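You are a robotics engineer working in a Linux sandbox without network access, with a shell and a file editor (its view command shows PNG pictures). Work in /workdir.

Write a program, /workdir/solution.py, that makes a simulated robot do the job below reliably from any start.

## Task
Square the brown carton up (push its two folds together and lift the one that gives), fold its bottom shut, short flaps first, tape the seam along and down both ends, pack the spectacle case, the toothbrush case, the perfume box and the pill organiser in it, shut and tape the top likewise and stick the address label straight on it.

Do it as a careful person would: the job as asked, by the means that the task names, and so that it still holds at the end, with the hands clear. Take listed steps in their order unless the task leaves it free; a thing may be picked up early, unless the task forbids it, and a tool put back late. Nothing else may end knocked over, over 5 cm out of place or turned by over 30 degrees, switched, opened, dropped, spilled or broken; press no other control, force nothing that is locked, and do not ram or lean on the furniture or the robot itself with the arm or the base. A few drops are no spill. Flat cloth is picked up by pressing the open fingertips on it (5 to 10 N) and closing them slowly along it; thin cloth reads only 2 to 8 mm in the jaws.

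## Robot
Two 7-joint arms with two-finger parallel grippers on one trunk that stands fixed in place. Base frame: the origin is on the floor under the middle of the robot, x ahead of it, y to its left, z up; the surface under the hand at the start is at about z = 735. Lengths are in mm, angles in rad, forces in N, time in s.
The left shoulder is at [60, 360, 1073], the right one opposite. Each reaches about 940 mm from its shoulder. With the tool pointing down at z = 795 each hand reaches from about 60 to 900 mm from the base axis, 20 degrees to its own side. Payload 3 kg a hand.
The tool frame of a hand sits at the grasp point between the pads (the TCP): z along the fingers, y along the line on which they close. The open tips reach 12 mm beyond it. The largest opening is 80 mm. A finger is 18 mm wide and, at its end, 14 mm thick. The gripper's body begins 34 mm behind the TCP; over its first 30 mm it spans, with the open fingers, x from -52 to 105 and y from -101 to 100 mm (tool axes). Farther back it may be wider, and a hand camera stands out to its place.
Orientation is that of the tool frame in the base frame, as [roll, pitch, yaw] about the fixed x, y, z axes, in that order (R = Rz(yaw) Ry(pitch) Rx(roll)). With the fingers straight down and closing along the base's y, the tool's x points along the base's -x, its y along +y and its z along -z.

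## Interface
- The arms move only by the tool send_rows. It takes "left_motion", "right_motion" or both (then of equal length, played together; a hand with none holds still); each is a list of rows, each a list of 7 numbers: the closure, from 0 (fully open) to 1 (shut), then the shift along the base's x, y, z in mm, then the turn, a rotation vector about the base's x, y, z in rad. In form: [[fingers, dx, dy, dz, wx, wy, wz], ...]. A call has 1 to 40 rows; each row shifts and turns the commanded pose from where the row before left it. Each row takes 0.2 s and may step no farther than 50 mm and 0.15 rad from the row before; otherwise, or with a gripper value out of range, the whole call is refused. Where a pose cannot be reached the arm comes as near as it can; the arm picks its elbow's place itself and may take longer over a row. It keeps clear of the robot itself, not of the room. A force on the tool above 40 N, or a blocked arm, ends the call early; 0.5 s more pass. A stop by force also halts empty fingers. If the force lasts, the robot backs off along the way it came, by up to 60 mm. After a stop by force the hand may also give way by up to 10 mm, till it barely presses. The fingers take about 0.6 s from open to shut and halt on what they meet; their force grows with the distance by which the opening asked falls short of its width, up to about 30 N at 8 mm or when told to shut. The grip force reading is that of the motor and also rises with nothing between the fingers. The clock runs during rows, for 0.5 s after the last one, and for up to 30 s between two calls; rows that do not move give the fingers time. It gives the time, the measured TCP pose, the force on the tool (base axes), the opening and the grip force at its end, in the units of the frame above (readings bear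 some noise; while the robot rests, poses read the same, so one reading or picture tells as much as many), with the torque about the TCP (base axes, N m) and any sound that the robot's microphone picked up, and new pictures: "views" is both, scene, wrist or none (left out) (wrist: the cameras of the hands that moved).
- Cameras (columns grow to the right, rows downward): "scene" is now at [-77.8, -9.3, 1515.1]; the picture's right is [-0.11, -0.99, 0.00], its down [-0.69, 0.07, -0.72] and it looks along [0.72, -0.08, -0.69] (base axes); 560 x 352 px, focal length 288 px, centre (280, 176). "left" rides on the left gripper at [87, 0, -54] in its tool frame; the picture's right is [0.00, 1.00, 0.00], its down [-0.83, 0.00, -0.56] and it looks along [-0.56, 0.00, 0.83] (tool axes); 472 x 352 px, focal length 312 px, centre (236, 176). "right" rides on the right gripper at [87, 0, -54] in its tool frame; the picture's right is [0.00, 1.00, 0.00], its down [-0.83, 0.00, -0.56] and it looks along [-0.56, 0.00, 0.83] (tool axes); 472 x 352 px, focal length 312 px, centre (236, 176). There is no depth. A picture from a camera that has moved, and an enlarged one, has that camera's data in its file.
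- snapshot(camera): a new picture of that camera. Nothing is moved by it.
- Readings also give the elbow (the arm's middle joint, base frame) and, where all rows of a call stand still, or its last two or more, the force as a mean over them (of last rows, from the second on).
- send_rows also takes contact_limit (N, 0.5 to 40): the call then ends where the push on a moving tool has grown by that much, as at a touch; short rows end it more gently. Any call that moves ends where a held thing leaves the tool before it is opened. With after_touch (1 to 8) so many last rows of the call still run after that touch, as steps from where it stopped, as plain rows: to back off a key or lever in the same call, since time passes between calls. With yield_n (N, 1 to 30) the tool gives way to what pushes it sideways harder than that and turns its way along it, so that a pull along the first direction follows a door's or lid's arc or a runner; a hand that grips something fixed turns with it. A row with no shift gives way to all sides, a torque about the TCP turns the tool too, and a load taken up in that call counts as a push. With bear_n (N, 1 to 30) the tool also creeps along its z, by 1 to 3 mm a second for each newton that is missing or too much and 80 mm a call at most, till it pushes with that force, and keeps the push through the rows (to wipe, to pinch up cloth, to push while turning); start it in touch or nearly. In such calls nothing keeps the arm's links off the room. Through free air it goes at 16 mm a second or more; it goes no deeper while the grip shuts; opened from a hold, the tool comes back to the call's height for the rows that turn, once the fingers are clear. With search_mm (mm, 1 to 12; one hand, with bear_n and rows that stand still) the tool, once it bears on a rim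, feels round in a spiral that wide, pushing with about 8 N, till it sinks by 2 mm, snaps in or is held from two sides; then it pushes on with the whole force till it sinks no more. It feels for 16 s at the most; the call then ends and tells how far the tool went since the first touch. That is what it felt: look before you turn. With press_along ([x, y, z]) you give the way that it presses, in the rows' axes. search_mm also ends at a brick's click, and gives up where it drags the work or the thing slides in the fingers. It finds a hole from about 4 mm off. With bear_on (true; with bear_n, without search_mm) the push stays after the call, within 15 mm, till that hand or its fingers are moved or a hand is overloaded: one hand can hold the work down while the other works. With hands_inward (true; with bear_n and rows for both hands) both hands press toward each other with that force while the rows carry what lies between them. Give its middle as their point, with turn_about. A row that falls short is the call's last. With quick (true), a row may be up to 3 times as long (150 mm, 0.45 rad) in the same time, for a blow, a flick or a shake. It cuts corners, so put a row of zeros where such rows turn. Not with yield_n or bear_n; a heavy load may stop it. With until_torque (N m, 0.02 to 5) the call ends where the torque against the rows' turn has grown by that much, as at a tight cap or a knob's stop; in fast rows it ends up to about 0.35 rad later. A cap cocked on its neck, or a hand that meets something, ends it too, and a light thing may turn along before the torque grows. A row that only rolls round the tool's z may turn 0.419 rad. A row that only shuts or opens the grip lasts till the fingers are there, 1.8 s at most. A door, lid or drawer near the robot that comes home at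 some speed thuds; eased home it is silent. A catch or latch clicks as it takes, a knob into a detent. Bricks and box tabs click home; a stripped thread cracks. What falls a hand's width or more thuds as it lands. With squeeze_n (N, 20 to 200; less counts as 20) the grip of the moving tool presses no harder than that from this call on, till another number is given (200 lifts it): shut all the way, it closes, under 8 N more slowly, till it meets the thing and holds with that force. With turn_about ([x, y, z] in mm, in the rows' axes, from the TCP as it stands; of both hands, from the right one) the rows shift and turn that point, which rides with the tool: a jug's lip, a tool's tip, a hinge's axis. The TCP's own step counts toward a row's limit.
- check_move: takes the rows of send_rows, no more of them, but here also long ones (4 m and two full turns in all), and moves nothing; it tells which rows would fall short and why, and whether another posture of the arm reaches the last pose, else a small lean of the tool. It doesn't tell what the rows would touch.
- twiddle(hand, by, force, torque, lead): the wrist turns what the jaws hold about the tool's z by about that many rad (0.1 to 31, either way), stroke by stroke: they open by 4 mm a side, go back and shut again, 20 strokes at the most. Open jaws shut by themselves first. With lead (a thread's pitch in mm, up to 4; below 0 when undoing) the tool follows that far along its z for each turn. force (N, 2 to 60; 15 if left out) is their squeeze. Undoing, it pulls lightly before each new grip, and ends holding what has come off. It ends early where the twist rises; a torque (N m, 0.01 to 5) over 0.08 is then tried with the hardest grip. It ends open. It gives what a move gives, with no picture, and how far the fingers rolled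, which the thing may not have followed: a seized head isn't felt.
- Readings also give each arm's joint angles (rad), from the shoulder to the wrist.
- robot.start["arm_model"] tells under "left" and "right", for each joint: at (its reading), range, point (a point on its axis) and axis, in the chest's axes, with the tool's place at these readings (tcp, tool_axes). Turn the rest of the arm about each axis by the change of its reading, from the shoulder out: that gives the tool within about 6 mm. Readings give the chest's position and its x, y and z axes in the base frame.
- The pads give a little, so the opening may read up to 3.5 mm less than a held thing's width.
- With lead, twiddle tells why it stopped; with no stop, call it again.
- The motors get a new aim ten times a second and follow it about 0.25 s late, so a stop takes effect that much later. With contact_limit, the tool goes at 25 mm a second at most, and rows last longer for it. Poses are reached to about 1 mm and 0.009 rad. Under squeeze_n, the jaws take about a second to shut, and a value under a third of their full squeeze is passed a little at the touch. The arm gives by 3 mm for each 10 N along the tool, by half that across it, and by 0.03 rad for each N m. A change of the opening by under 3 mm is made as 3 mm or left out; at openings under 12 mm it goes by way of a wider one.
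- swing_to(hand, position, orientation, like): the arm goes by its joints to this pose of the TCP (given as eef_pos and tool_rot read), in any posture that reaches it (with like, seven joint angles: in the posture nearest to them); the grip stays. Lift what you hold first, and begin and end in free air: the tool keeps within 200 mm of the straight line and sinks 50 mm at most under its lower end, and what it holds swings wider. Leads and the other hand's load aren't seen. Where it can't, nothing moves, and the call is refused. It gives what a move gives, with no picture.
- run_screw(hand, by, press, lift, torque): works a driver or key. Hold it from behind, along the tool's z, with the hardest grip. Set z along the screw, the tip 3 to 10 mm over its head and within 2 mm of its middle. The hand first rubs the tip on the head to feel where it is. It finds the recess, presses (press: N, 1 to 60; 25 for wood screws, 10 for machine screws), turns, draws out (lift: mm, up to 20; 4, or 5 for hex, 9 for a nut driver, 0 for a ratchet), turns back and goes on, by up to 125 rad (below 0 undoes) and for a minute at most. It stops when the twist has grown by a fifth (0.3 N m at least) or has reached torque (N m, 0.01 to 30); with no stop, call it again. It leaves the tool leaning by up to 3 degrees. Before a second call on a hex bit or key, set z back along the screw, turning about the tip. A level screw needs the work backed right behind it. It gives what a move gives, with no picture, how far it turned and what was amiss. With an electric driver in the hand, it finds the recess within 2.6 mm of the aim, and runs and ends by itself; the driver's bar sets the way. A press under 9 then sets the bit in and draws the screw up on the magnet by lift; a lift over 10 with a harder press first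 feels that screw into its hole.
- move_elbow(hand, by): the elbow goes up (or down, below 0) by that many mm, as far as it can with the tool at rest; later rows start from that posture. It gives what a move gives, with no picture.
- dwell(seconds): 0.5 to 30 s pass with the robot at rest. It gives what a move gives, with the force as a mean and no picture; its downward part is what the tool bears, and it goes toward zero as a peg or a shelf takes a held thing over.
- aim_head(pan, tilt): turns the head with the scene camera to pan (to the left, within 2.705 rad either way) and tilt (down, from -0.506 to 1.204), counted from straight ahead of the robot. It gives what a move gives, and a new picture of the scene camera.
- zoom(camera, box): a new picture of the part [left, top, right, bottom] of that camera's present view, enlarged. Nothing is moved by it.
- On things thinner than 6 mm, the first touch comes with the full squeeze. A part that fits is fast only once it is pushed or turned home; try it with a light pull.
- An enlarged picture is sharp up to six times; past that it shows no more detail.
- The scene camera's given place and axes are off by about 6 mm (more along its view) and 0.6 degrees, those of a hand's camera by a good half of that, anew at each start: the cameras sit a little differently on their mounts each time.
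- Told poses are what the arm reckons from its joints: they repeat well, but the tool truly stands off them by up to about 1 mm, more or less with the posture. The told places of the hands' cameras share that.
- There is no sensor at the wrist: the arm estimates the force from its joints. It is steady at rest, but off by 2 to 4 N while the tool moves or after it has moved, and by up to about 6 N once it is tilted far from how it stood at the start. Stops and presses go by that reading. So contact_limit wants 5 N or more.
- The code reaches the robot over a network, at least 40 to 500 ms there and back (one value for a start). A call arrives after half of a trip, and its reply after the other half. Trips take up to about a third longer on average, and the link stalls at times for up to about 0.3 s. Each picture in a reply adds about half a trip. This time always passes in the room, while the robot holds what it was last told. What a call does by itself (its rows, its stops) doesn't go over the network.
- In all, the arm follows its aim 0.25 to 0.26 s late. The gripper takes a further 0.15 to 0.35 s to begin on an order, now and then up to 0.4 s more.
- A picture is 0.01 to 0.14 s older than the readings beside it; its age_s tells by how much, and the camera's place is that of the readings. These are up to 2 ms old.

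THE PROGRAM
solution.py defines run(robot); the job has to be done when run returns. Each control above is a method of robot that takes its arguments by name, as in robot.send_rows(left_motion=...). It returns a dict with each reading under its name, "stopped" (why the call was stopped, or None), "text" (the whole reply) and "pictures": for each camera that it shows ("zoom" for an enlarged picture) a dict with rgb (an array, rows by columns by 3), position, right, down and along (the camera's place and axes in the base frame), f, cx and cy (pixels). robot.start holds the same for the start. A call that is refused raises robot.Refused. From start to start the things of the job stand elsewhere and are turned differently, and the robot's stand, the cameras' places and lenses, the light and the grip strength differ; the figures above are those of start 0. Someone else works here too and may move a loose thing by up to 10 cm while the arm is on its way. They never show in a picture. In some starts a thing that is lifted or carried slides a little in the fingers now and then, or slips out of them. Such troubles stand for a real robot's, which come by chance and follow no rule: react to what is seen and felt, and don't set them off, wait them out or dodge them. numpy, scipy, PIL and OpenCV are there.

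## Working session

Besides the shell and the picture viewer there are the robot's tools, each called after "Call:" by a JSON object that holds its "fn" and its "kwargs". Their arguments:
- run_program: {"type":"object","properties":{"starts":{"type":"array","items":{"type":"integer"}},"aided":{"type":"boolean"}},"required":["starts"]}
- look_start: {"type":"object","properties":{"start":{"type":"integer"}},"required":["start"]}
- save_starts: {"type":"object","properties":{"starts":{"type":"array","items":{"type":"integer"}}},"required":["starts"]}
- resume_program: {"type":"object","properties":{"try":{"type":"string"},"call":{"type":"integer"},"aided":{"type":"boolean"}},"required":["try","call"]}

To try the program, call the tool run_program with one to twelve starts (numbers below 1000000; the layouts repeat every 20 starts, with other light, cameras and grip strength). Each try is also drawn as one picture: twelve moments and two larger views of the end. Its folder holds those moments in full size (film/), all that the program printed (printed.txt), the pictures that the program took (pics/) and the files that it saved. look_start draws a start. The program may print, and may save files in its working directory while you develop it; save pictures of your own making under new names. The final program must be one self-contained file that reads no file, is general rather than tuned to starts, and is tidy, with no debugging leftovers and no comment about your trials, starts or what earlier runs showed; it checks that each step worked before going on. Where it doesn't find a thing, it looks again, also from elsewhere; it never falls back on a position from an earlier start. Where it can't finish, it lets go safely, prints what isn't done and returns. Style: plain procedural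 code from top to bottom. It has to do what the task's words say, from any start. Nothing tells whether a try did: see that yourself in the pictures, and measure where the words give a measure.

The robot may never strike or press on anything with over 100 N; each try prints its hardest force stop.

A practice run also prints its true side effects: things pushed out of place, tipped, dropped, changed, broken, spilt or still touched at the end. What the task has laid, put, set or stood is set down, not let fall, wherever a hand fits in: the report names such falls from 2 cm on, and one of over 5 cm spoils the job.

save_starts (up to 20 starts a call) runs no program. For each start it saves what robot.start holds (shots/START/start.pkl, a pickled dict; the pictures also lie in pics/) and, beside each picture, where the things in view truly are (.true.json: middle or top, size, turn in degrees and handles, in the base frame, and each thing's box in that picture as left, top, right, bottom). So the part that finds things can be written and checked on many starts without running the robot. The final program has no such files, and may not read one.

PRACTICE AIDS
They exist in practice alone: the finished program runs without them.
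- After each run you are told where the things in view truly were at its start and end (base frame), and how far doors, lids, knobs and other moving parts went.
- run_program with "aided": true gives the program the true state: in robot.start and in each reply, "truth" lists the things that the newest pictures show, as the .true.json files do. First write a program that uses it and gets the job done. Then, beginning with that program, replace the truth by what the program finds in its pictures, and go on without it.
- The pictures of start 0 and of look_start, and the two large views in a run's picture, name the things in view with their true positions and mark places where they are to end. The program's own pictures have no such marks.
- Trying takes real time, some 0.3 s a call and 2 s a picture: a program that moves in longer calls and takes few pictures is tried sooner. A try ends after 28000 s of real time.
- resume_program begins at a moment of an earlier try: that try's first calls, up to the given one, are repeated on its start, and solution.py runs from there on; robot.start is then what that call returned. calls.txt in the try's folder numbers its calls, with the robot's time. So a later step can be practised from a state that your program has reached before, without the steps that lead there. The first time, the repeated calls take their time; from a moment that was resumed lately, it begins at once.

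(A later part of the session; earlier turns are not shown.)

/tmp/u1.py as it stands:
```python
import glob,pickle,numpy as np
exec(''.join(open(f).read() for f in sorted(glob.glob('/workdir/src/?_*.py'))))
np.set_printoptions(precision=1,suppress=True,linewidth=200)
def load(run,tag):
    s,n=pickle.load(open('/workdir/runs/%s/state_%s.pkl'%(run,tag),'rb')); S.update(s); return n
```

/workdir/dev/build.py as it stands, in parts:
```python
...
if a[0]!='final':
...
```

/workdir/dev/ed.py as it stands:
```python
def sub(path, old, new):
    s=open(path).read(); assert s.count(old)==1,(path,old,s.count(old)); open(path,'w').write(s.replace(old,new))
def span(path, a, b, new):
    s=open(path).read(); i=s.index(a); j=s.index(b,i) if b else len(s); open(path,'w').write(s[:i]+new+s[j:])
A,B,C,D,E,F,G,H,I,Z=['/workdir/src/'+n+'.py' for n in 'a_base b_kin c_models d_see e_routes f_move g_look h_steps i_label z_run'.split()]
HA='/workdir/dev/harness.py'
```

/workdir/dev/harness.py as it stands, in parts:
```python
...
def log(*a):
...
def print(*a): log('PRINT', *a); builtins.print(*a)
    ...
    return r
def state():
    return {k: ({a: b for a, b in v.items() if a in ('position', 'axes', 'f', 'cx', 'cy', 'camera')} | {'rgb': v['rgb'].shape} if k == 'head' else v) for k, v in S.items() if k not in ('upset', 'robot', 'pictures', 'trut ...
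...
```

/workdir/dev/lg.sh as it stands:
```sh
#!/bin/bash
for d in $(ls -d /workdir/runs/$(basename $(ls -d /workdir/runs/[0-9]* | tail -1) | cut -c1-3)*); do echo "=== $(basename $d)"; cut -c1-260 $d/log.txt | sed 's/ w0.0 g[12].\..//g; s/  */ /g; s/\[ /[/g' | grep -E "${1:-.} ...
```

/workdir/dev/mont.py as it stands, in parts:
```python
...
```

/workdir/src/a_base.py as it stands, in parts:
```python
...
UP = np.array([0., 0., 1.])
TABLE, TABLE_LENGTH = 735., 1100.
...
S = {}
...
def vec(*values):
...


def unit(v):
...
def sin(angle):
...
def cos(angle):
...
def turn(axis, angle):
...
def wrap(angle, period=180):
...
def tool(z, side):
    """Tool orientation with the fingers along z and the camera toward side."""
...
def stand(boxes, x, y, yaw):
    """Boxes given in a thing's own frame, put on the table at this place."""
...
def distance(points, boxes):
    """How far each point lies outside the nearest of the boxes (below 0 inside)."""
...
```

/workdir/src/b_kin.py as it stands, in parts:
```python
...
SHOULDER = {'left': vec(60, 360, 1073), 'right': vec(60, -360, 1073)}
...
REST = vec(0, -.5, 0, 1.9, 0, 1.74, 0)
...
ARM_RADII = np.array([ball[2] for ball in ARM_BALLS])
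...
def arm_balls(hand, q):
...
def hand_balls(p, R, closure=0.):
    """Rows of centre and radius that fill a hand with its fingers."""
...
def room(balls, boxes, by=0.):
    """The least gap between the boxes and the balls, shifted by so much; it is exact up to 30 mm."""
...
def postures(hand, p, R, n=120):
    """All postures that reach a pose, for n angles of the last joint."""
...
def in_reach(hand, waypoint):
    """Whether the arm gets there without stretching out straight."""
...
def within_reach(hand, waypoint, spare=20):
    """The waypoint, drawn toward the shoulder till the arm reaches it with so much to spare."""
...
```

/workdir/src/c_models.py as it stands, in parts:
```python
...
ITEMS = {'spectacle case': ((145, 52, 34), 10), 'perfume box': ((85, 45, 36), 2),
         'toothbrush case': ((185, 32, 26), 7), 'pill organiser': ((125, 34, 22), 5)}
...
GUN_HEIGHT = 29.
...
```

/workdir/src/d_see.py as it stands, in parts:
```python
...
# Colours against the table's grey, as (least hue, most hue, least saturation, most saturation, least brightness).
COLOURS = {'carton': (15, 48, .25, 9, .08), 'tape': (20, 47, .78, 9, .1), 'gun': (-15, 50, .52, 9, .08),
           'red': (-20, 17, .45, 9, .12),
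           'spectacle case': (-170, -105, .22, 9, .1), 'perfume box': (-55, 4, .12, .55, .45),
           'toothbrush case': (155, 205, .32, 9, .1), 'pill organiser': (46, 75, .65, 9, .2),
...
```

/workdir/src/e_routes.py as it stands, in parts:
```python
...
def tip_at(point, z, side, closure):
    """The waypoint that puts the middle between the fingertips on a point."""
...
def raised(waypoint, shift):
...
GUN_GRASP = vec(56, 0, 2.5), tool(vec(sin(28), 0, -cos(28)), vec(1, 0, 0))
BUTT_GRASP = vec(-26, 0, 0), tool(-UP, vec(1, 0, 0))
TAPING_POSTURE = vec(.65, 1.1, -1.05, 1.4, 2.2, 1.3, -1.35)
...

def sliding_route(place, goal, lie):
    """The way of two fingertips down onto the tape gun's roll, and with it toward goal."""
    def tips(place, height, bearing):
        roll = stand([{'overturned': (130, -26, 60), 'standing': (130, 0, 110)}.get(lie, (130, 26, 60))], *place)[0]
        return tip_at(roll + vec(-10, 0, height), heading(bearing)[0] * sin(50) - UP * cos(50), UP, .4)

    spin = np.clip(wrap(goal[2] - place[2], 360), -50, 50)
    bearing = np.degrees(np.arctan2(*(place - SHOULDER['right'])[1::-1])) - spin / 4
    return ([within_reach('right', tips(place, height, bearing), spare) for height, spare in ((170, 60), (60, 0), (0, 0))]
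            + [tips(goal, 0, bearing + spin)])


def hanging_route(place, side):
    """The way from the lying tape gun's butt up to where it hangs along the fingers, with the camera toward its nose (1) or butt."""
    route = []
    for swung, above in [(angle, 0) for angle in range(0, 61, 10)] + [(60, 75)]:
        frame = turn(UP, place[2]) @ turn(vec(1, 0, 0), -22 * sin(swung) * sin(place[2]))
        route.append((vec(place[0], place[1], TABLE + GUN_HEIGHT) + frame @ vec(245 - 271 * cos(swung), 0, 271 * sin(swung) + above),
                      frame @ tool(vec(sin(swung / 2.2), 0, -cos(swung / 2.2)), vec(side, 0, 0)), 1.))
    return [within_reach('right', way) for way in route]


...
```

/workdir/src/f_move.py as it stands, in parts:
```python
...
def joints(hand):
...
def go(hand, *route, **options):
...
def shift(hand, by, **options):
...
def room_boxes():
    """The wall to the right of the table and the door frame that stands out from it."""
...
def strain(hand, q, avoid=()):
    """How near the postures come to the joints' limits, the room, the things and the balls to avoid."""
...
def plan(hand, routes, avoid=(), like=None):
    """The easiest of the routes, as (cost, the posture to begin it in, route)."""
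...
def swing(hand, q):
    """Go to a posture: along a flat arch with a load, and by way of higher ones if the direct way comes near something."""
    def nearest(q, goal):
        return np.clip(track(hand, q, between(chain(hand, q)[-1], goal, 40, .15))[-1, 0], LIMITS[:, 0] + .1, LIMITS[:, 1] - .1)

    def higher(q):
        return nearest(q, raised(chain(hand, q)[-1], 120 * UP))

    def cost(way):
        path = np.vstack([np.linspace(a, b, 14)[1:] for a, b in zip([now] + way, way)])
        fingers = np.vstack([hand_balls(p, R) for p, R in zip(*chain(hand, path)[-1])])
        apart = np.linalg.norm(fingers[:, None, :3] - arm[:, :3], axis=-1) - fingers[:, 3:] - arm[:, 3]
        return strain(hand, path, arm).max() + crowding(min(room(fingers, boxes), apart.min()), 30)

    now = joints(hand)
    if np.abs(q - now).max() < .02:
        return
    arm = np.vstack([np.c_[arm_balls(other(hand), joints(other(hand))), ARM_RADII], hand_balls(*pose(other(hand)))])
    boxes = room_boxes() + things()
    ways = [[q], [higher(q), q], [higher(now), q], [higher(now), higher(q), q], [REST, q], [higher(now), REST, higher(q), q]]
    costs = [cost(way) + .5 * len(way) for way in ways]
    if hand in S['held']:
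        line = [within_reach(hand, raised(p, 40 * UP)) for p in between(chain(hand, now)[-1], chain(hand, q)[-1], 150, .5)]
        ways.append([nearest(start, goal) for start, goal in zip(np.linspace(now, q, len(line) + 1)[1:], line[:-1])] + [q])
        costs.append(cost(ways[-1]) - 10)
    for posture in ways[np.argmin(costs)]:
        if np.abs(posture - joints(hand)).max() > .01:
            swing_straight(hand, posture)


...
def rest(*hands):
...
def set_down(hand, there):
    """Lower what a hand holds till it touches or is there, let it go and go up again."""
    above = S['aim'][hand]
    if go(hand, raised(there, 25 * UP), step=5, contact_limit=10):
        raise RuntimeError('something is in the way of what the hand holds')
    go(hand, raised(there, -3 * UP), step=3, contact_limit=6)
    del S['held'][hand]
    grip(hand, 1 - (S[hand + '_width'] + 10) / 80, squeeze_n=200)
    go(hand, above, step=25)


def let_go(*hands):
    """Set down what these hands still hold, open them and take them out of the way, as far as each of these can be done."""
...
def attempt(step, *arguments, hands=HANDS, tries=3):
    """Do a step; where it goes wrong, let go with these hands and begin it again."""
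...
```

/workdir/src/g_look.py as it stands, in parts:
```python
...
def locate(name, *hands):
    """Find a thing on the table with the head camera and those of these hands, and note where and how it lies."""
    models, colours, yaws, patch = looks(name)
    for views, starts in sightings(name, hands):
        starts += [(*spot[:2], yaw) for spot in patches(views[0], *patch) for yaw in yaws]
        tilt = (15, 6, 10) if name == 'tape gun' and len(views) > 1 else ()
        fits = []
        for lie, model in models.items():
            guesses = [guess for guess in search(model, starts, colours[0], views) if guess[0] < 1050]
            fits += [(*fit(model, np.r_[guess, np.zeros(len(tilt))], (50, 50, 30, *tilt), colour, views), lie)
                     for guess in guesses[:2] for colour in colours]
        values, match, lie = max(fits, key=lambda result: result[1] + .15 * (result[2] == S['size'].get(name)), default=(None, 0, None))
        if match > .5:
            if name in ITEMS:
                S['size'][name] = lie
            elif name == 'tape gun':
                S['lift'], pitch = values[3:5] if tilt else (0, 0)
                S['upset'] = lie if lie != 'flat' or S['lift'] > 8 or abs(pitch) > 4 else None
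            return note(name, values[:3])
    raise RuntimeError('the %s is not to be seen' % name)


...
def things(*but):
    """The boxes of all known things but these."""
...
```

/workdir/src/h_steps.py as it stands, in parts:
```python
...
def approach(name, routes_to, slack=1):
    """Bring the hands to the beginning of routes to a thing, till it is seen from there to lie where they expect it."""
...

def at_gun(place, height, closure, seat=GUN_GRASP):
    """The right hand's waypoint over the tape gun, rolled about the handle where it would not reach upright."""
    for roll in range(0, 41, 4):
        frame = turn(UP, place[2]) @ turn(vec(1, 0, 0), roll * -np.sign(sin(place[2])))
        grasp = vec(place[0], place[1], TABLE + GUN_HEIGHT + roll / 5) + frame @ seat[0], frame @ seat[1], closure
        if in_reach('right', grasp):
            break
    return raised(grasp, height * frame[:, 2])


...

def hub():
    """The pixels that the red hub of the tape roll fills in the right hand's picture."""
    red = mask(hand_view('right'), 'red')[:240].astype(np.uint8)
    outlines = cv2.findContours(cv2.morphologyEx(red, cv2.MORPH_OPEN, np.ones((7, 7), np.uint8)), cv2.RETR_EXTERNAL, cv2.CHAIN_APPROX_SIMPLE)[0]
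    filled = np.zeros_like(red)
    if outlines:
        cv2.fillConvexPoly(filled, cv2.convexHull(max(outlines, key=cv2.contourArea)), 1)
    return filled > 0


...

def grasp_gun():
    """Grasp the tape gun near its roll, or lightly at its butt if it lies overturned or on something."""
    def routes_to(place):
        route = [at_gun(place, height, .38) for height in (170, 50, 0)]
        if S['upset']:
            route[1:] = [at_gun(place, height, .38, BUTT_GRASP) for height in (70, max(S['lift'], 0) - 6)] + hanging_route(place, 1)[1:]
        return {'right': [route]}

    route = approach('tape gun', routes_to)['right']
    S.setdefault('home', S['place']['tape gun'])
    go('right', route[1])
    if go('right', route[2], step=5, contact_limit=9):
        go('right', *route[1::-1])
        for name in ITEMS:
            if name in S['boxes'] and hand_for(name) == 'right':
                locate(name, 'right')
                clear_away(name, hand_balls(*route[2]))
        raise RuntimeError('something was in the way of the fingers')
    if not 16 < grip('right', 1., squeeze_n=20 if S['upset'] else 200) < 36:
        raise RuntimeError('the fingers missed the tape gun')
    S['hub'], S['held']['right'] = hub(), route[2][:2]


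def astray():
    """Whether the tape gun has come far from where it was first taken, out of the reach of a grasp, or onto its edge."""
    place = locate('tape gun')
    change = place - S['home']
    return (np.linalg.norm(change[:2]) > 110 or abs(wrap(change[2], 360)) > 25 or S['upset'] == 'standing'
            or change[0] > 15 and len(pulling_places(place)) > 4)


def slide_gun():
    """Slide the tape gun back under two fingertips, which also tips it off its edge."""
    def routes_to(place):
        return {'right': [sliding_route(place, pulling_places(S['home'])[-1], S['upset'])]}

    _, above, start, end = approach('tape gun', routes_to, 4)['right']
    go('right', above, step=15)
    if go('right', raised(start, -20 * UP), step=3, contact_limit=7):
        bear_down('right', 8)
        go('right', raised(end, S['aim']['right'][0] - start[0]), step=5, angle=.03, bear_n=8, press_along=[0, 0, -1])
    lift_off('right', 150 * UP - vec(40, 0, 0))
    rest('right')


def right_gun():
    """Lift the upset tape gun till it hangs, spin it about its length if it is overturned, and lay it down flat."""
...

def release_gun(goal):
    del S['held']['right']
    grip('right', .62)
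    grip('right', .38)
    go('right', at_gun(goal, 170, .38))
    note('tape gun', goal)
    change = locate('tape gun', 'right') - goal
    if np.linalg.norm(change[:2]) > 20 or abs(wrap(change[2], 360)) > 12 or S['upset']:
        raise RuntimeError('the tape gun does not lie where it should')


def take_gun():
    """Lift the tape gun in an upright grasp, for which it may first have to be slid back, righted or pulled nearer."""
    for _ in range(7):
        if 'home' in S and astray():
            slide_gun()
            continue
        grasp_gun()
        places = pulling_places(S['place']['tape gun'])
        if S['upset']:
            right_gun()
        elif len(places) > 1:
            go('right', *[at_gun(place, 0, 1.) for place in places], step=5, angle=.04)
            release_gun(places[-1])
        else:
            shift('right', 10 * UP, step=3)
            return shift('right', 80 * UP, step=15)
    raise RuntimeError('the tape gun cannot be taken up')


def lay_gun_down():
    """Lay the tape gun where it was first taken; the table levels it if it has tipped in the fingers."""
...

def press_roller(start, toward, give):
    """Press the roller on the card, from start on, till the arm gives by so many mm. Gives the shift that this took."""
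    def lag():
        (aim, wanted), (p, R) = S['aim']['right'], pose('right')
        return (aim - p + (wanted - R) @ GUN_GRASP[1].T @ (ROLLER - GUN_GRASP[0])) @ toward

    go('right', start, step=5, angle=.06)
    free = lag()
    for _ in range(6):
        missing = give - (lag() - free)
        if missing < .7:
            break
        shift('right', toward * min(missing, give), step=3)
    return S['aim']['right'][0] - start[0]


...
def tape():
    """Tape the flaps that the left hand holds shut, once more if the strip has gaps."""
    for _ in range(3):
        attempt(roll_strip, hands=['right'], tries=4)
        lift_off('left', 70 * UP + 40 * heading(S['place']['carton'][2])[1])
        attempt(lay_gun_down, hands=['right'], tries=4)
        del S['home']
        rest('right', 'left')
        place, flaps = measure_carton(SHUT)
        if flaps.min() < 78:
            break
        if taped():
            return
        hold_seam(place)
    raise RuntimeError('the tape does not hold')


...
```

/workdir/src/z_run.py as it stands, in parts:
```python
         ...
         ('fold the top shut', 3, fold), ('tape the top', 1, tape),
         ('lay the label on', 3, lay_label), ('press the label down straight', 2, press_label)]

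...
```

```bash
cd /workdir && cp -r src /tmp/src_c15 && cat > /tmp/p.py <<'EOF'
exec(open('/workdir/dev/ed.py').read())
span(H,'def at_gun(','def hub():','''def at_gun(place, height, closure, seat=GUN_GRASP, roll=None):
    """The right hand's waypoint over the tape gun, rolled about the handle where it would not reach upright."""
    roll = gun_roll(place, seat) if roll is None else roll
    frame = turn(UP, place[2]) @ turn(vec(1, 0, 0), roll * -np.sign(sin(place[2])))
    return vec(place[0], place[1], TABLE + GUN_HEIGHT + roll / 5) + frame @ (seat[0] + height * UP), frame @ seat[1], closure


def gun_roll(place, seat=GUN_GRASP):
    return next((roll for roll in range(0, 40, 4) if in_reach('right', at_gun(place, 0, 0., seat, roll))), 40)


def gun_seat(place):
    """The grasp for the tape gun: at its butt if it is upset, else the one for taping unless the other reaches far better."""
    if S['upset']:
        return BUTT_GRASP
    return PULLING_GRASP if gun_roll(place) > max(20, gun_roll(place, PULLING_GRASP) + 4) else GUN_GRASP


def pulling_places(place):
    """The places by which the tape gun is pulled nearer, till the upright hand reaches it."""
    places = [place]
    while gun_roll(places[-1] + vec(8, 0, 0) * (len(places) > 1)):
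        places.append(places[-1] - vec(8, 0, 0))
    return places


''')
span(H,'def grasp_gun():','    route = approach(','''def grasp_gun():
    """Grasp the tape gun near its roll, or lightly at its butt if it lies overturned or on something. Gives that grasp."""
    def routes_to(place):
        seat = S['seat'] = gun_seat(place)
        if S['upset']:
            heights, further = (170, 70, max(S['lift'], 0) - 6), hanging_route(place, 1)[1:]
        else:
            heights, further = (170, 50, 0), []
        above, *down = [at_gun(place, height, .38, seat) for height in heights]
        return {'right': [[within_reach('right', above, -20), *down, *further]]}

''')
sub(H,'''lies overturned or on something. Gives that grasp."""''','''lies overturned or on something."""''')
span(H,'def astray():','def slide_gun():','''def astray():
    """Whether the tape gun has come onto its edge, or to where the hand cannot grasp it."""
    place = locate('tape gun')
    seat = gun_seat(place)
    return (S['upset'] == 'standing' or gun_roll(place, seat) > 28
            or room(hand_balls(*at_gun(place, 0, .38, seat)), things('tape gun', *ITEMS)) < 0)


''')
span(H,'''        grasp_gun()
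        places = pull''','''        else:
            shift('right', 10 * UP''','''        grasp_gun()
        if S['upset']:
            right_gun()
        elif gun_roll(S['place']['tape gun']):
            pull_gun()
''')
sub(H,'''def release_gun(goal):''','''def pull_gun():
    """Pull the grasped tape gun over the table to where the upright hand reaches it."""
    place, goal = S['place']['tape gun'], pulling_places(S['home'])[-1]
    start = vec(*place[:2], goal[2] + wrap(place[2] - goal[2], 360))
    places = np.linspace(start, goal, int(np.linalg.norm(goal - start) / 8) + 2)
    go('right', *[at_gun(place, 0, 1., S['seat']) for place in places], step=5, angle=.04)
    release_gun(goal)


def release_gun(goal):''')
sub(H,"go('right', at_gun(goal, 170, .38))","go('right', at_gun(goal, 170, .38, S['seat']))")
sub(H,'''        attempt(lay_gun_down, hands=['right'], tries=4)
        del S['home']
        rest('right', 'left')
''','''        try:
            attempt(put_gun_back, hands=['right'])
        except RuntimeError as trouble:
            print('Leaving the tape gun for later, because', trouble)
            let_go('right')
        rest('left')
''')
sub(H,'''def press_roller(''','''def put_gun_back():
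    if 'home' in S:
        lay_gun_down()
        del S['home']
        rest('right')


def press_roller(''')
sub(E,"BUTT_GRASP = ","PULLING_GRASP = vec(45, 0, 4), tool(vec(-sin(15), 0, -cos(15)), vec(-1, 0, 0))\nBUTT_GRASP = ")
sub(Z,"('press the label down straight', 2, press_label)]","('press the label down straight', 2, press_label), ('put the tape gun back', 2, put_gun_back)]")
sub(D,"'tape': (20, 47, .78, 9, .1), 'gun': (-15, 50, .52, 9, .08),\n           'red': (-20, 17, .45, 9, .12),\n","'gun': (-15, 50, .52, 9, .08), 'red': (-20, 17, .45, 9, .12),\n")
sub(G,"if guess[0] < 1050]","if guess[0] < 1050 and (name != 'tape gun' or guess[1] < 100)]")
EOF
python3 /tmp/p.py; cat > /tmp/t.py <<'EOF'
exec(open('/tmp/u1.py').read())
S['upset']=None
for p in [(782,-320,-88),(820,-320,-88),(860,-320,-88),(900,-320,-88),(900,-320,-100),(900,-320,-75),(843,-246,-117),(885,-285,-134),(887,-84,-150),(861,-263,-137),(960,-330,-180),(900,-330,-180),(850,-500,-104),(930,-300,-90),(850,-300,-40),(800,-300,90)]:
    p=vec(*p); s=gun_seat(p); a=at_gun(p,170,.38,s)
    print(p,gun_roll(p),gun_roll(p,PULLING_GRASP),gun_roll(p,BUTT_GRASP),s is GUN_GRASP, within_reach('right',a,-20)[0]-a[0])
EOF
python3 /tmp/t.py; grep -n "'tape'" src/*
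```

```text
[ 782. -320.  -88.] 0 0 0 True [0. 0. 0.]
[ 820. -320.  -88.] 0 0 0 True [0. 0. 0.]
[ 860. -320.  -88.] 8 4 4 True [0. 0. 0.]
[ 900. -320.  -88.] 20 20 20 True [0. 0. 0.]
[ 900. -320. -100.] 24 12 20 False [0. 0. 0.]
[ 900. -320.  -75.] 20 28 16 True [0. 0. 0.]
[ 843. -246. -117.] 12 0 8 True [0. 0. 0.]
[ 885. -285. -134.] 40 0 36 False [0. 0. 0.]
[ 887.  -84. -150.] 40 0 40 False [0. 0. 0.]
[ 861. -263. -137.] 36 0 24 False [0. 0. 0.]
[ 960. -330. -180.] 40 40 40 True [-181.5  -30.3    0. ]
[ 900. -330. -180.] 40 0 40 False [0. 0. 0.]
[ 850. -500. -104.] 8 4 4 True [0. 0. 0.]
[ 930. -300.  -90.] 40 32 32 False [0. 0. 0.]
[ 850. -300.  -40.] 0 40 0 True [0. 0. 0.]
[ 800. -300.   90.] 0 0 0 True [0. 0. 0.]
```

```bash
cd /workdir && cat > /tmp/p.py <<'EOF'
exec(open('/workdir/dev/ed.py').read())
span(H,'''        seat = S['seat'] = gun_seat(place)''','    route = approach(','''        S['seat'] = gun_seat(place)
        if S['upset']:
            heights, further = (170, 70, max(S['lift'], 0) - 6), hanging_route(place, 1)
        else:
            heights, further = (170, 50, 0), pulling_route(place)
        return {'right': [[at_gun(place, height, .38, S['seat']) for height in heights] + further[1:]]}

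''')
span(H,'def pull_gun():','def release_gun(','')
sub(H,'''def hub():''','''def pulling_route(place):
    """The way of the grasped tape gun over the table, to where the upright hand reaches it."""
    goal = pulling_places(S.get('home', place))[-1] if gun_roll(place) else place
    start = vec(*place[:2], goal[2] + wrap(place[2] - goal[2], 360))
    return [at_gun(place, 0, 1., S['seat']) for place in np.linspace(start, goal, int(np.linalg.norm(goal - start) / 8) + 2)]


def hub():''')
sub(H,'''            pull_gun()
''','''            go('right', *pulling_route(S['place']['tape gun']), step=5, angle=.04)
            release_gun(pulling_places(S['home'])[-1])
''')
EOF
python3 /tmp/p.py; sed -i 's/attempt(lay_gun_down, hands=\[.right.\], tries=4)/attempt(lay_gun_down, hands=["right"], tries=2)/' dev/g5.py; python3 dev/build.py - - 0 1 dev/g5.py
```

```text
(no output)
```

Call:
{"fn": "run_program", "kwargs": {"starts": [71,72,73], "aided": true}}

```text
start 71: the program ran to its end; ended at 235 s after 129 calls; force stops 0; side effects: none; picture: runs/120_start71/film.png
truly, at the start (base frame, mm): brown carton middle [681.0, 51.0, 737.0], turned -87.0 degrees; spectacle case middle [734.0, 364.0, 752.0], turned 178.0 degrees; brown carton inside top [637.0, 49.0, 823.0], turned -87.0 degrees; toothbrush case middle [699.0, -358.0, 748.0], turned -94.0 degrees; perfume box middle [700.0, 249.0, 753.0], turned -137.0 degrees; pill organiser middle [641.0, -369.0, 746.0], turned -93.0 degrees; address label middle [870.0, 265.0, 810.0], turned -78.0 degrees; brown carton left bottom flap middle [589.0, 81.0, 744.0], turned to 0.0 degrees (shut 90.0, open 0.0); brown carton back bottom flap middle [597.0, -124.0, 747.0], turned to 0.0 degrees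 (shut 90.0, open 0.0); brown carton front bottom flap middle [588.0, 46.0, 737.0], turned to 0.0 degrees (shut 90.0, open 0.0); brown carton left wall middle [679.0, 86.0, 744.0], turned to 2.0 degrees (shut 90.0, open 0.0); brown carton back wall middle [691.0, -118.0, 747.0], turned to 178.0 degrees (shut 90.0, open 0.0); brown carton left top flap middle [769.0, 92.0, 744.0], turned to 0.0 degrees (shut 90.0, open 0.0); brown carton back top flap middle [785.0, -113.0, 747.0], turned to 0.0 degrees (shut 90.0, open 0.0); brown carton front top flap middle [775.0, 57.0, 737.0], turned to 0.0 degrees (shut 90.0, open 0.0); red tape gun middle [817.0, -394.0, 764.0], turned -89.0 degrees
truly, at the end (base frame, mm): spectacle case middle [735.0, 365.0, 752.0], turned 178.0 degrees; brown carton inside top [630.0, 168.0, 823.0], turned -87.0 degrees; toothbrush case middle [679.0, -355.0, 748.0], turned -86.0 degrees; perfume box middle [707.0, 315.0, 753.0], turned -179.0 degrees; pill organiser middle [638.0, -369.0, 746.0], turned -89.0 degrees; address label middle [870.0, 265.0, 810.0], turned -78.0 degrees; red tape gun middle [930.0, -286.0, 784.0], turned -97.0 degrees; pack of tie-on tags middle [1052.0, -382.0, 752.0], turned -87.0 degrees; leaflet middle [1042.0, -41.0, 868.0], turned -76.0 degrees; pack of rubber bands middle [1082.0, -522.0, 752.0], turned -87.0 degrees
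truly, parts that move: brown carton left bottom flap turns from 90 (shut) to 0 (open) degrees: 0 at the start, 0 to 0 on the way, 0 at the end; brown carton back bottom flap turns from 90 (shut) to 0 (open) degrees: 0 at the start, 0 to 0 on the way, 0 at the end; brown carton front bottom flap turns from 90 (shut) to 0 (open) degrees: 0 at the start, 0 to 0 on the way, 0 at the end; brown carton left wall turns from 90 (shut) to 0 (open) degrees: 2 at the start, 2 to 2 on the way, 2 at the end; brown carton back wall turns from 90 (shut) to 0 (open) degrees: 178 at the start, 178 to 178 on the way, 178 at the end; brown carton left top flap turns from 90 (shut) to 0 (open) degrees: 0 at the start, 0 to 0 on the way, 0 at the end; brown carton back top flap turns from 90 (shut) to 0 (open) degrees: 0 at the start, 0 to 0 on the way, 0 at the end; brown carton front top flap turns from 90 (shut) to 0 (open) degrees: 0 at the start, 0 to 0 on the way, 0 at the end
Trying again, because a swing was stopped: stopped (right hand): the arm was blocked (forearm on something outside); the commanded pose is now the measured one

start 72: the program ran to its end; ended at 231 s after 141 calls; force stops 0; side effects: none; picture: runs/120_start72/film.png
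truly, at the start (base frame, mm): brown carton middle [739.0, 56.0, 737.0], turned -95.0 degrees; spectacle case middle [617.0, 334.0, 752.0], turned 74.0 degrees; brown carton inside top [695.0, 61.0, 823.0], turned -95.0 degrees; toothbrush case middle [646.0, -363.0, 748.0], turned -89.0 degrees; perfume box middle [715.0, 367.0, 753.0], turned 70.0 degrees; pill organiser middle [583.0, -393.0, 746.0], turned -78.0 degrees; address label middle [808.0, 271.0, 810.0], turned -99.0 degrees; brown carton back bottom flap middle [629.0, -104.0, 747.0], turned to 0.0 degrees (shut 90.0, open 0.0); brown carton left bottom flap middle [653.0, 100.0, 744.0], turned to 0.0 degrees (shut 90.0, open 0.0); brown carton back wall middle [723.0, -113.0, 747.0], turned to 178.0 degrees (shut 90.0, open 0.0); brown carton front bottom flap middle [646.0, 65.0, 737.0], turned to 0.0 degrees (shut 90.0, open 0.0); brown carton left wall middle [742.0, 91.0, 744.0], turned to 2.0 degrees (shut 90.0, open 0.0); label feeder middle [834.0, 267.0, 772.0], turned -99.0 degrees; brown carton back top flap middle [816.0, -122.0, 747.0], turned to 0.0 degrees (shut 90.0, open 0.0)
truly, at the end (base frame, mm): spectacle case middle [617.0, 334.0, 752.0], turned 74.0 degrees; brown carton inside top [681.0, 119.0, 823.0], turned -108.0 degrees; toothbrush case middle [646.0, -363.0, 748.0], turned -89.0 degrees; perfume box middle [715.0, 367.0, 753.0], turned 70.0 degrees; pill organiser middle [583.0, -393.0, 746.0], turned -78.0 degrees; address label middle [808.0, 272.0, 810.0], turned -100.0 degrees
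truly, parts that move: brown carton back bottom flap turns from 90 (shut) to 0 (open) degrees: 0 at the start, 0 to 0 on the way, 0 at the end; brown carton left bottom flap turns from 90 (shut) to 0 (open) degrees: 0 at the start, 0 to 0.1 on the way, 0.1 at the end; brown carton back wall turns from 90 (shut) to 0 (open) degrees: 178 at the start, 178 to 178 on the way, 178 at the end; brown carton front bottom flap turns from 90 (shut) to 0 (open) degrees: 0 at the start, 0 to 0 on the way, 0 at the end; brown carton left wall turns from 90 (shut) to 0 (open) degrees: 2 at the start, 2 to 2 on the way, 2 at the end; brown carton back top flap turns from 90 (shut) to 0 (open) degrees: 0 at the start, 0 to 0.2 on the way, 0.2 at the end; brown carton left top flap turns from 90 (shut) to 0 (open) degrees: 0 at the start, -0.1 to 0 on the way, -0.1 at the end; brown carton front top flap turns from 90 (shut) to 0 (open) degrees: 0 at the start, 0 to 0.2 on the way, 0.2 at the end
Trying again, because a move was stopped: stopped in row 5 (right hand): the held thing left the tool; the commanded pose is now the measured one
Trying again, because the tape gun is not to be seen

start 73: the program ran to its end; ended at 317 s after 160 calls; force stops 0; side effects: none; picture: runs/120_start73/film.png
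truly, at the start (base frame, mm): brown carton middle [737.0, -147.0, 737.0], turned -90.0 degrees; spectacle case middle [622.0, 113.0, 752.0], turned -88.0 degrees; brown carton inside top [692.0, -147.0, 823.0], turned -90.0 degrees; toothbrush case middle [694.0, -624.0, 748.0], turned -83.0 degrees; perfume box middle [723.0, 136.0, 753.0], turned 121.0 degrees; pill organiser middle [632.0, -601.0, 746.0], turned 93.0 degrees; address label middle [837.0, 113.0, 810.0], turned -90.0 degrees; brown carton back bottom flap middle [643.0, -317.0, 747.0], turned to 0.0 degrees (shut 90.0, open 0.0); brown carton left bottom flap middle [647.0, -112.0, 744.0], turned to 0.0 degrees (shut 90.0, open 0.0); brown carton front bottom flap middle [643.0, -147.0, 737.0], turned to 0.0 degrees (shut 90.0, open 0.0); brown carton back wall middle [737.0, -317.0, 747.0], turned to 178.0 degrees (shut 90.0, open 0.0); brown carton left wall middle [737.0, -112.0, 744.0], turned to 2.0 degrees (shut 90.0, open 0.0)
truly, at the end (base frame, mm): spectacle case middle [622.0, 128.0, 752.0], turned -91.0 degrees; brown carton inside top [686.0, -65.0, 828.0], turned -91.0 degrees; toothbrush case middle [694.0, -624.0, 748.0], turned -83.0 degrees; perfume box middle [723.0, 136.0, 753.0], turned 121.0 degrees; pill organiser middle [632.0, -601.0, 746.0], turned 93.0 degrees; address label middle [837.0, 113.0, 810.0], turned -90.0 degrees
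truly, parts that move: brown carton back bottom flap turns from 90 (shut) to 0 (open) degrees: 0 at the start, 0 to 0.3 on the way, 0.3 at the end; brown carton left bottom flap turns from 90 (shut) to 0 (open) degrees: 0 at the start, 0 to 0 on the way, -0 at the end; brown carton front bottom flap turns from 90 (shut) to 0 (open) degrees: 0 at the start, 0 to 0.1 on the way, 0.1 at the end; brown carton back wall turns from 90 (shut) to 0 (open) degrees: 178 at the start, 178 to 178 on the way, 178 at the end; brown carton left wall turns from 90 (shut) to 0 (open) degrees: 2 at the start, 2 to 2 on the way, 2 at the end; brown carton left top flap turns from 90 (shut) to 0 (open) degrees: 0 at the start, -0.3 to 0 on the way, -0.2 at the end; brown carton front top flap turns from 90 (shut) to 0 (open) degrees: 0 at the start, 0 to 0.5 on the way, 0.5 at the end; brown carton right bottom flap turns from 90 (shut) to 0 (open) degrees: -0 at the start, -0 to -0 on the way, 0 at the end
Trying again, because the tape gun is not to be seen
```

```bash
cd /workdir && dev/lg.sh 'FAIL|PRINT|DROP|BACK|tape gun|thud|blocked' | cut -c1-150; python3 dev/mont.py 4 .55 runs/120_start7*/drop*.png
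```

```text
=== 120_start71
[35] tape gun [798.3 -301. -89.9] err [0.3 -0. -0.9] [0.75, 0.75, 0.27, 0.26, 0.12, 0.16] None [] 0.0 0
[51] tape gun ('right',) [797.8 -300.9 -89.1] err [-0.2 0.1 -0.1] [0.83, 0.84, 0.33, 0.34, 0.24, 0.23] None [0.1 -1.4 -6.3] -0.0 0
[63] DROP 1.59 False
[65] tape gun [892.6 -166.5 -128.9] err [-0.4 -0.5 0.1] [0.76, 0.76, 0.35, 0.35, 0.29, 0.29] None [] 0.0 0
[70] tape gun ('right',) [893.9 -166.5 231.6] err [0.9 -0.5 0.6] [0.83, 0.83, 0.25, 0.25, 0.27, 0.27] None [2.8 -0.8 6.3] -0.6 0
[81] tape gun ('right',) [798.9 -301.7 -88.7] err [0.9 -0.7 0.3] [0.81, 0.81, 0.29, 0.29, 0.35, 0.41] None [-1.1 14.5 6.5] -1.0 0
[82] tape gun [797.7 -301.7 -89.3] err [-0.3 -0.7 -0.3] [1.0, 1.0, 1.0, 1.0, 0.97, 0.97] None [] 0.0 0
[88] tape gun ('right',) [797.9 -300.8 -89.2] err [-0.1 0.2 -0.2] [0.8, 0.81, 0.35, 0.35, 0.25, 0.24] None [-4. -4. -6.3] -0.7 0
[103] tape gun ('right',) [798.7 -300.3 -89.3] err [0.7 -0.3 0.7] [0.76, 0.76, 0.36, 0.36, 0.23, 0.21] None [0.1 0.8 -6.1] -0.6 0
[104] BACK
[105] tape gun [798.4 -300.2 -89.9] err [0.4 -0.2 0.1] [0.78, 0.78, 0.42, 0.42, 0.14, 0.14] None [] 0.0 0
[109] tape gun ('right',) [798.6 -299.9 -89.4] err [0.6 0.1 0.6] [0.81, 0.82, 0.34, 0.34, 0.24, 0.24] None [-2.4 -2.6 -5.8] -0.6 0
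[122] DROP 2.31 True
[124] tape gun [944.6 -193. -97.8] err [3.6 0. -0.8] [0.15, 0.15, 0.21, 0.35, 0.53, 0.21] standing [] 0.0 90
[125] swing_to the right forearm leant on something, up to 49 N | stopped (right hand): the arm was blocked (forearm on something outside); the comman
[125] PRINT Trying again, because a swing was stopped: stopped (right hand): the arm was blocked (forearm on something outside); the commanded pose is
[128] tape gun [944.5 -192.9 -97.5] err [3.5 0.1 -0.5] [0.0, 0.0, 0.2, 0.23, 0.55, 0.55] standing [] 0.0 90
[129] swing_to the right forearm leant on something, up to 38 N | stopped (right hand): the arm was blocked; the commanded pose is now the measured on
[129] FAILED RuntimeError('a swing was stopped: stopped (right hand): the arm was blocked; the commanded pose is now the measured one') [('extra_step'
[129] l p[434.8 357.5 1329.1] F[1.8 -0.8 -0.1] w80.0 g0.1 r p[874.8 -332.8 1074.9] F[-0.8 0.2 2.6] w48.1 g0.1 the right forearm leant on something, up
=== 120_start72
[34] tape gun [781.7 -320.1 -87.8] err [0.7 1.9 0.2] [0.77, 0.77, 0.23, 0.22, 0.14, 0.14] None [] 0.0 0
[50] tape gun ('right',) [782.2 -320.5 -87.8] err [1.2 1.5 0.2] [0.91, 0.91, 0.28, 0.28, 0.22, 0.22] None [-1.1 -0.5 -5.3] -0.5 0
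[56] PRINT Trying again, because a move was stopped: stopped in row 5 (right hand): the held thing left the tool; the commanded pose is now the measur
[62] tape gun [770.7 -319.2 -84.6] err [0.7 1.8 0.4] [0.77, 0.77, 0.4, 0.4, 0.13, 0.34] None [] 0.0 0
[66] tape gun ('right',) [770.8 -319.7 -84.5] err [0.8 1.3 0.5] [0.89, 0.89, 0.31, 0.31, 0.22, 0.22] None [0.9 -2.2 -5.5] -0.3 0
[81] DROP 4.44 False
[83] tape gun [995.8 -275.7 -7.3] err [34.8 -10.7 4.7] [0.35, 0.35, 0.35, 0.33, 0.38, 0.54] standing [] 0.0 90
[106] PRINT Trying again, because the tape gun is not to be seen
[141] FAILED RuntimeError('the tape gun is not to be seen') [('extra_step', 1990), ('attempt', 959), ('lay_gun_down', 1552), ('take_gun', 1534), ('ast
=== 120_start73
[39] tape gun [813.1 -505.4 -79.5] err [0.1 1.6 0.5] [0.76, 0.76, 0.14, 0.14, 0.21, 0.21] None [] 0.0 0
[56] tape gun ('right',) [812.6 -504.1 -79.6] err [-0.4 2.9 0.4] [0.85, 0.85, 0.28, 0.28, 0.21, 0.21] None [1.6 -2.9 -3.3] 0.1 0
[70] DROP 4.77 False
[104] tape gun [880.5 -354.2 -66.4] err [109.5 -87.2 -20.4] [0.39, 0.44, 0.15, 0.15, 0.24, 0.17, 0.23, 0.28, 0.18, 0.17, 0.29, 0.29, 0.4, 0.12, 0.12, 
[126] PRINT Trying again, because the tape gun is not to be seen
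[160] FAILED RuntimeError('the tape gun is not to be seen') [('extra_step', 1990), ('attempt', 959), ('lay_gun_down', 1552), ('take_gun', 1534), ('ast
```

View /workdir/m.png

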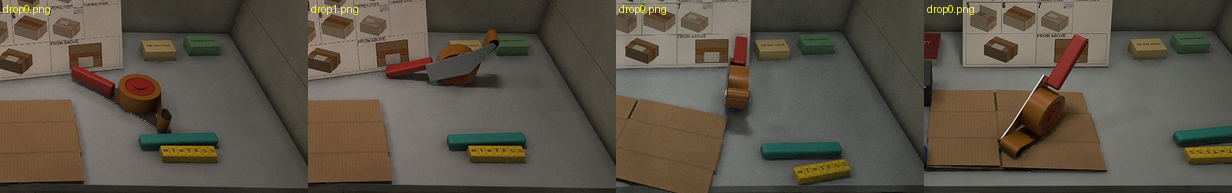

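```bash
cd /workdir && ls runs/120_start71/film | head -20; tail -8 runs/120_start71/calls.txt | cut -c1-420; python3 dev/mont.py 2 .8 $(ls runs/120_start71/film/* | tail -2)
```

```text
00_0s.png
01_12s.png
02_33s.png
03_37s.png
04_49s.png
05_73s.png
06_92s.png
07_116s.png
08_142s.png
09_172s.png
10_207s.png
11_235s.png
121 214.7 s swing_to
122 214.8 s zoom
123 215.1 s zoom
124 222.2 s swing_to
125 223.0 s send_rows
126 226.8 s swing_to
127 226.9 s zoom
128 234.5 s swing_to
```

View /workdir/m.png

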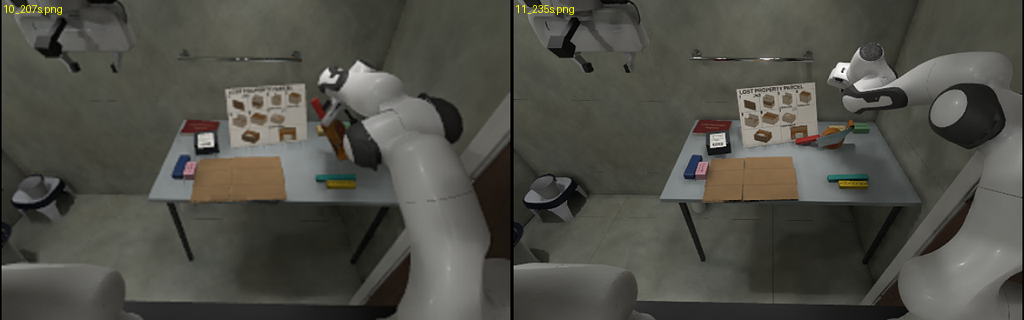

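```bash
cd /workdir && cat > /tmp/t.py <<'EOF'
exec(open('/tmp/u1.py').read())
load('120_start71','d1'); S['upset']='standing'
p=vec(944.6,-193,-97.8); print(S['table'])
r=sliding_route(p,pulling_places(S['home'])[-1],'standing')
for w in r: print(w[0], len(postures('right',*w[:2])))
c,q,_=plan('right',[r]); print(c,q)
path=np.linspace(REST,q,14)
print((distance(arm_balls('right',path),room_boxes())-ARM_RADII).min(-1))
qs=postures('right',*r[0][:2]); print(np.c_[qs,strain('right',qs)][::3])
EOF
python3 /tmp/t.py
```

```text
(np.float64(544.0), np.float64(-636.0), np.float64(472.0))
[ 907.9 -323.2 1022.7] 33
[ 907.9 -323.2  912.7] 40
[ 907.9 -323.2  852.7] 45
[ 781.  -433.6  852.7] 246
62.295936713723776 [-0.5  0.9  0.7  1.4 -1.1  0.3 -2.6]
[ 38.   51.6  62.6  63.5  61.3  56.5  49.4  40.2  29.3  17.2   4.3  -8.7 -21.6 -33.6]
[[ -0.2   0.8   0.3   1.4  -0.2   0.1  -3.1   0.3]
 [ -0.3   0.8   0.4   1.4  -0.4   0.1  -3.    4.2]
 [ -0.4   0.8   0.5   1.4  -0.7   0.1  -2.8  14. ]
 [ -0.5   0.9   0.6   1.4  -1.    0.2  -2.7  34.1]
 [  0.    0.7   0.    1.4   0.4   0.1  -3.6   8.1]
 [ -0.    0.7   0.1   1.5   0.2   0.1  -3.5   2.1]
 [ -0.1   0.8   0.2   1.5  -0.    0.1  -3.3   0. ]
 [  2.9  -0.8  -2.8   1.4  -0.5   0.1  -2.9  20.9]
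 [  2.8  -0.8  -2.6   1.4  -0.8   0.2  -2.8  25.2]
 [  2.6  -0.9  -2.4   1.4  -1.1   0.3  -2.6  46. ]
 [ -0.8   1.5   1.5   1.3  -1.9   0.8  -2.6 225.1]]
```

```bash
cd /workdir && cat > /tmp/p.py <<'EOF'
exec(open('/workdir/dev/ed.py').read())
span(E,'def sliding_route(','def hanging_route(','''def sliding_route(place, goal, lie):
    """The way of two fingertips down onto the tape gun's roll, and with it toward goal."""
    def tips(place, height):
        roll = stand([{'overturned': (130, -26, 60), 'standing': (130, 0, 110)}.get(lie, (130, 26, 60))], *place)[0]
        return tip_at(roll + vec(-10, 0, height), unit((roll - SHOULDER['right']) * vec(1, 1, 0)) * sin(50) - UP * cos(50), UP, .4)

    return [within_reach('right', tips(place, height), spare) for height, spare in ((170, 60), (60, 0), (0, 0))] + [tips(goal, 0)]


''')
sub(F,'''    for posture in ways[np.argmin(costs)]:
''','''    for posture in ways[np.argmin(costs)]:
        if (distance(arm_balls(hand, np.linspace(joints(hand), posture, 9)[2:]), room_boxes()) - ARM_RADII).min() < -12:
            raise RuntimeError('the wall leaves the %s arm no room' % hand)
''')
sub(HA,'''def state():''','''_sws = swing_straight
def swing_straight(hand, q, *a):
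    g = (distance(arm_balls(hand, np.linspace(joints(hand), q, 9)[2:]), room_boxes()) - ARM_RADII).min() if 'table' in S else 99
    if g < 5: log('   WALL', hand, '%.0f' % g)
    return _sws(hand, q, *a)
def state():''')
sub(F,"if go(hand, raised(there, 25 * UP), step=5","if go(hand, raised(there, 32 * UP), step=5")
EOF
python3 /tmp/p.py; python3 dev/build.py - - 0 17
```

```text
(no output)
```

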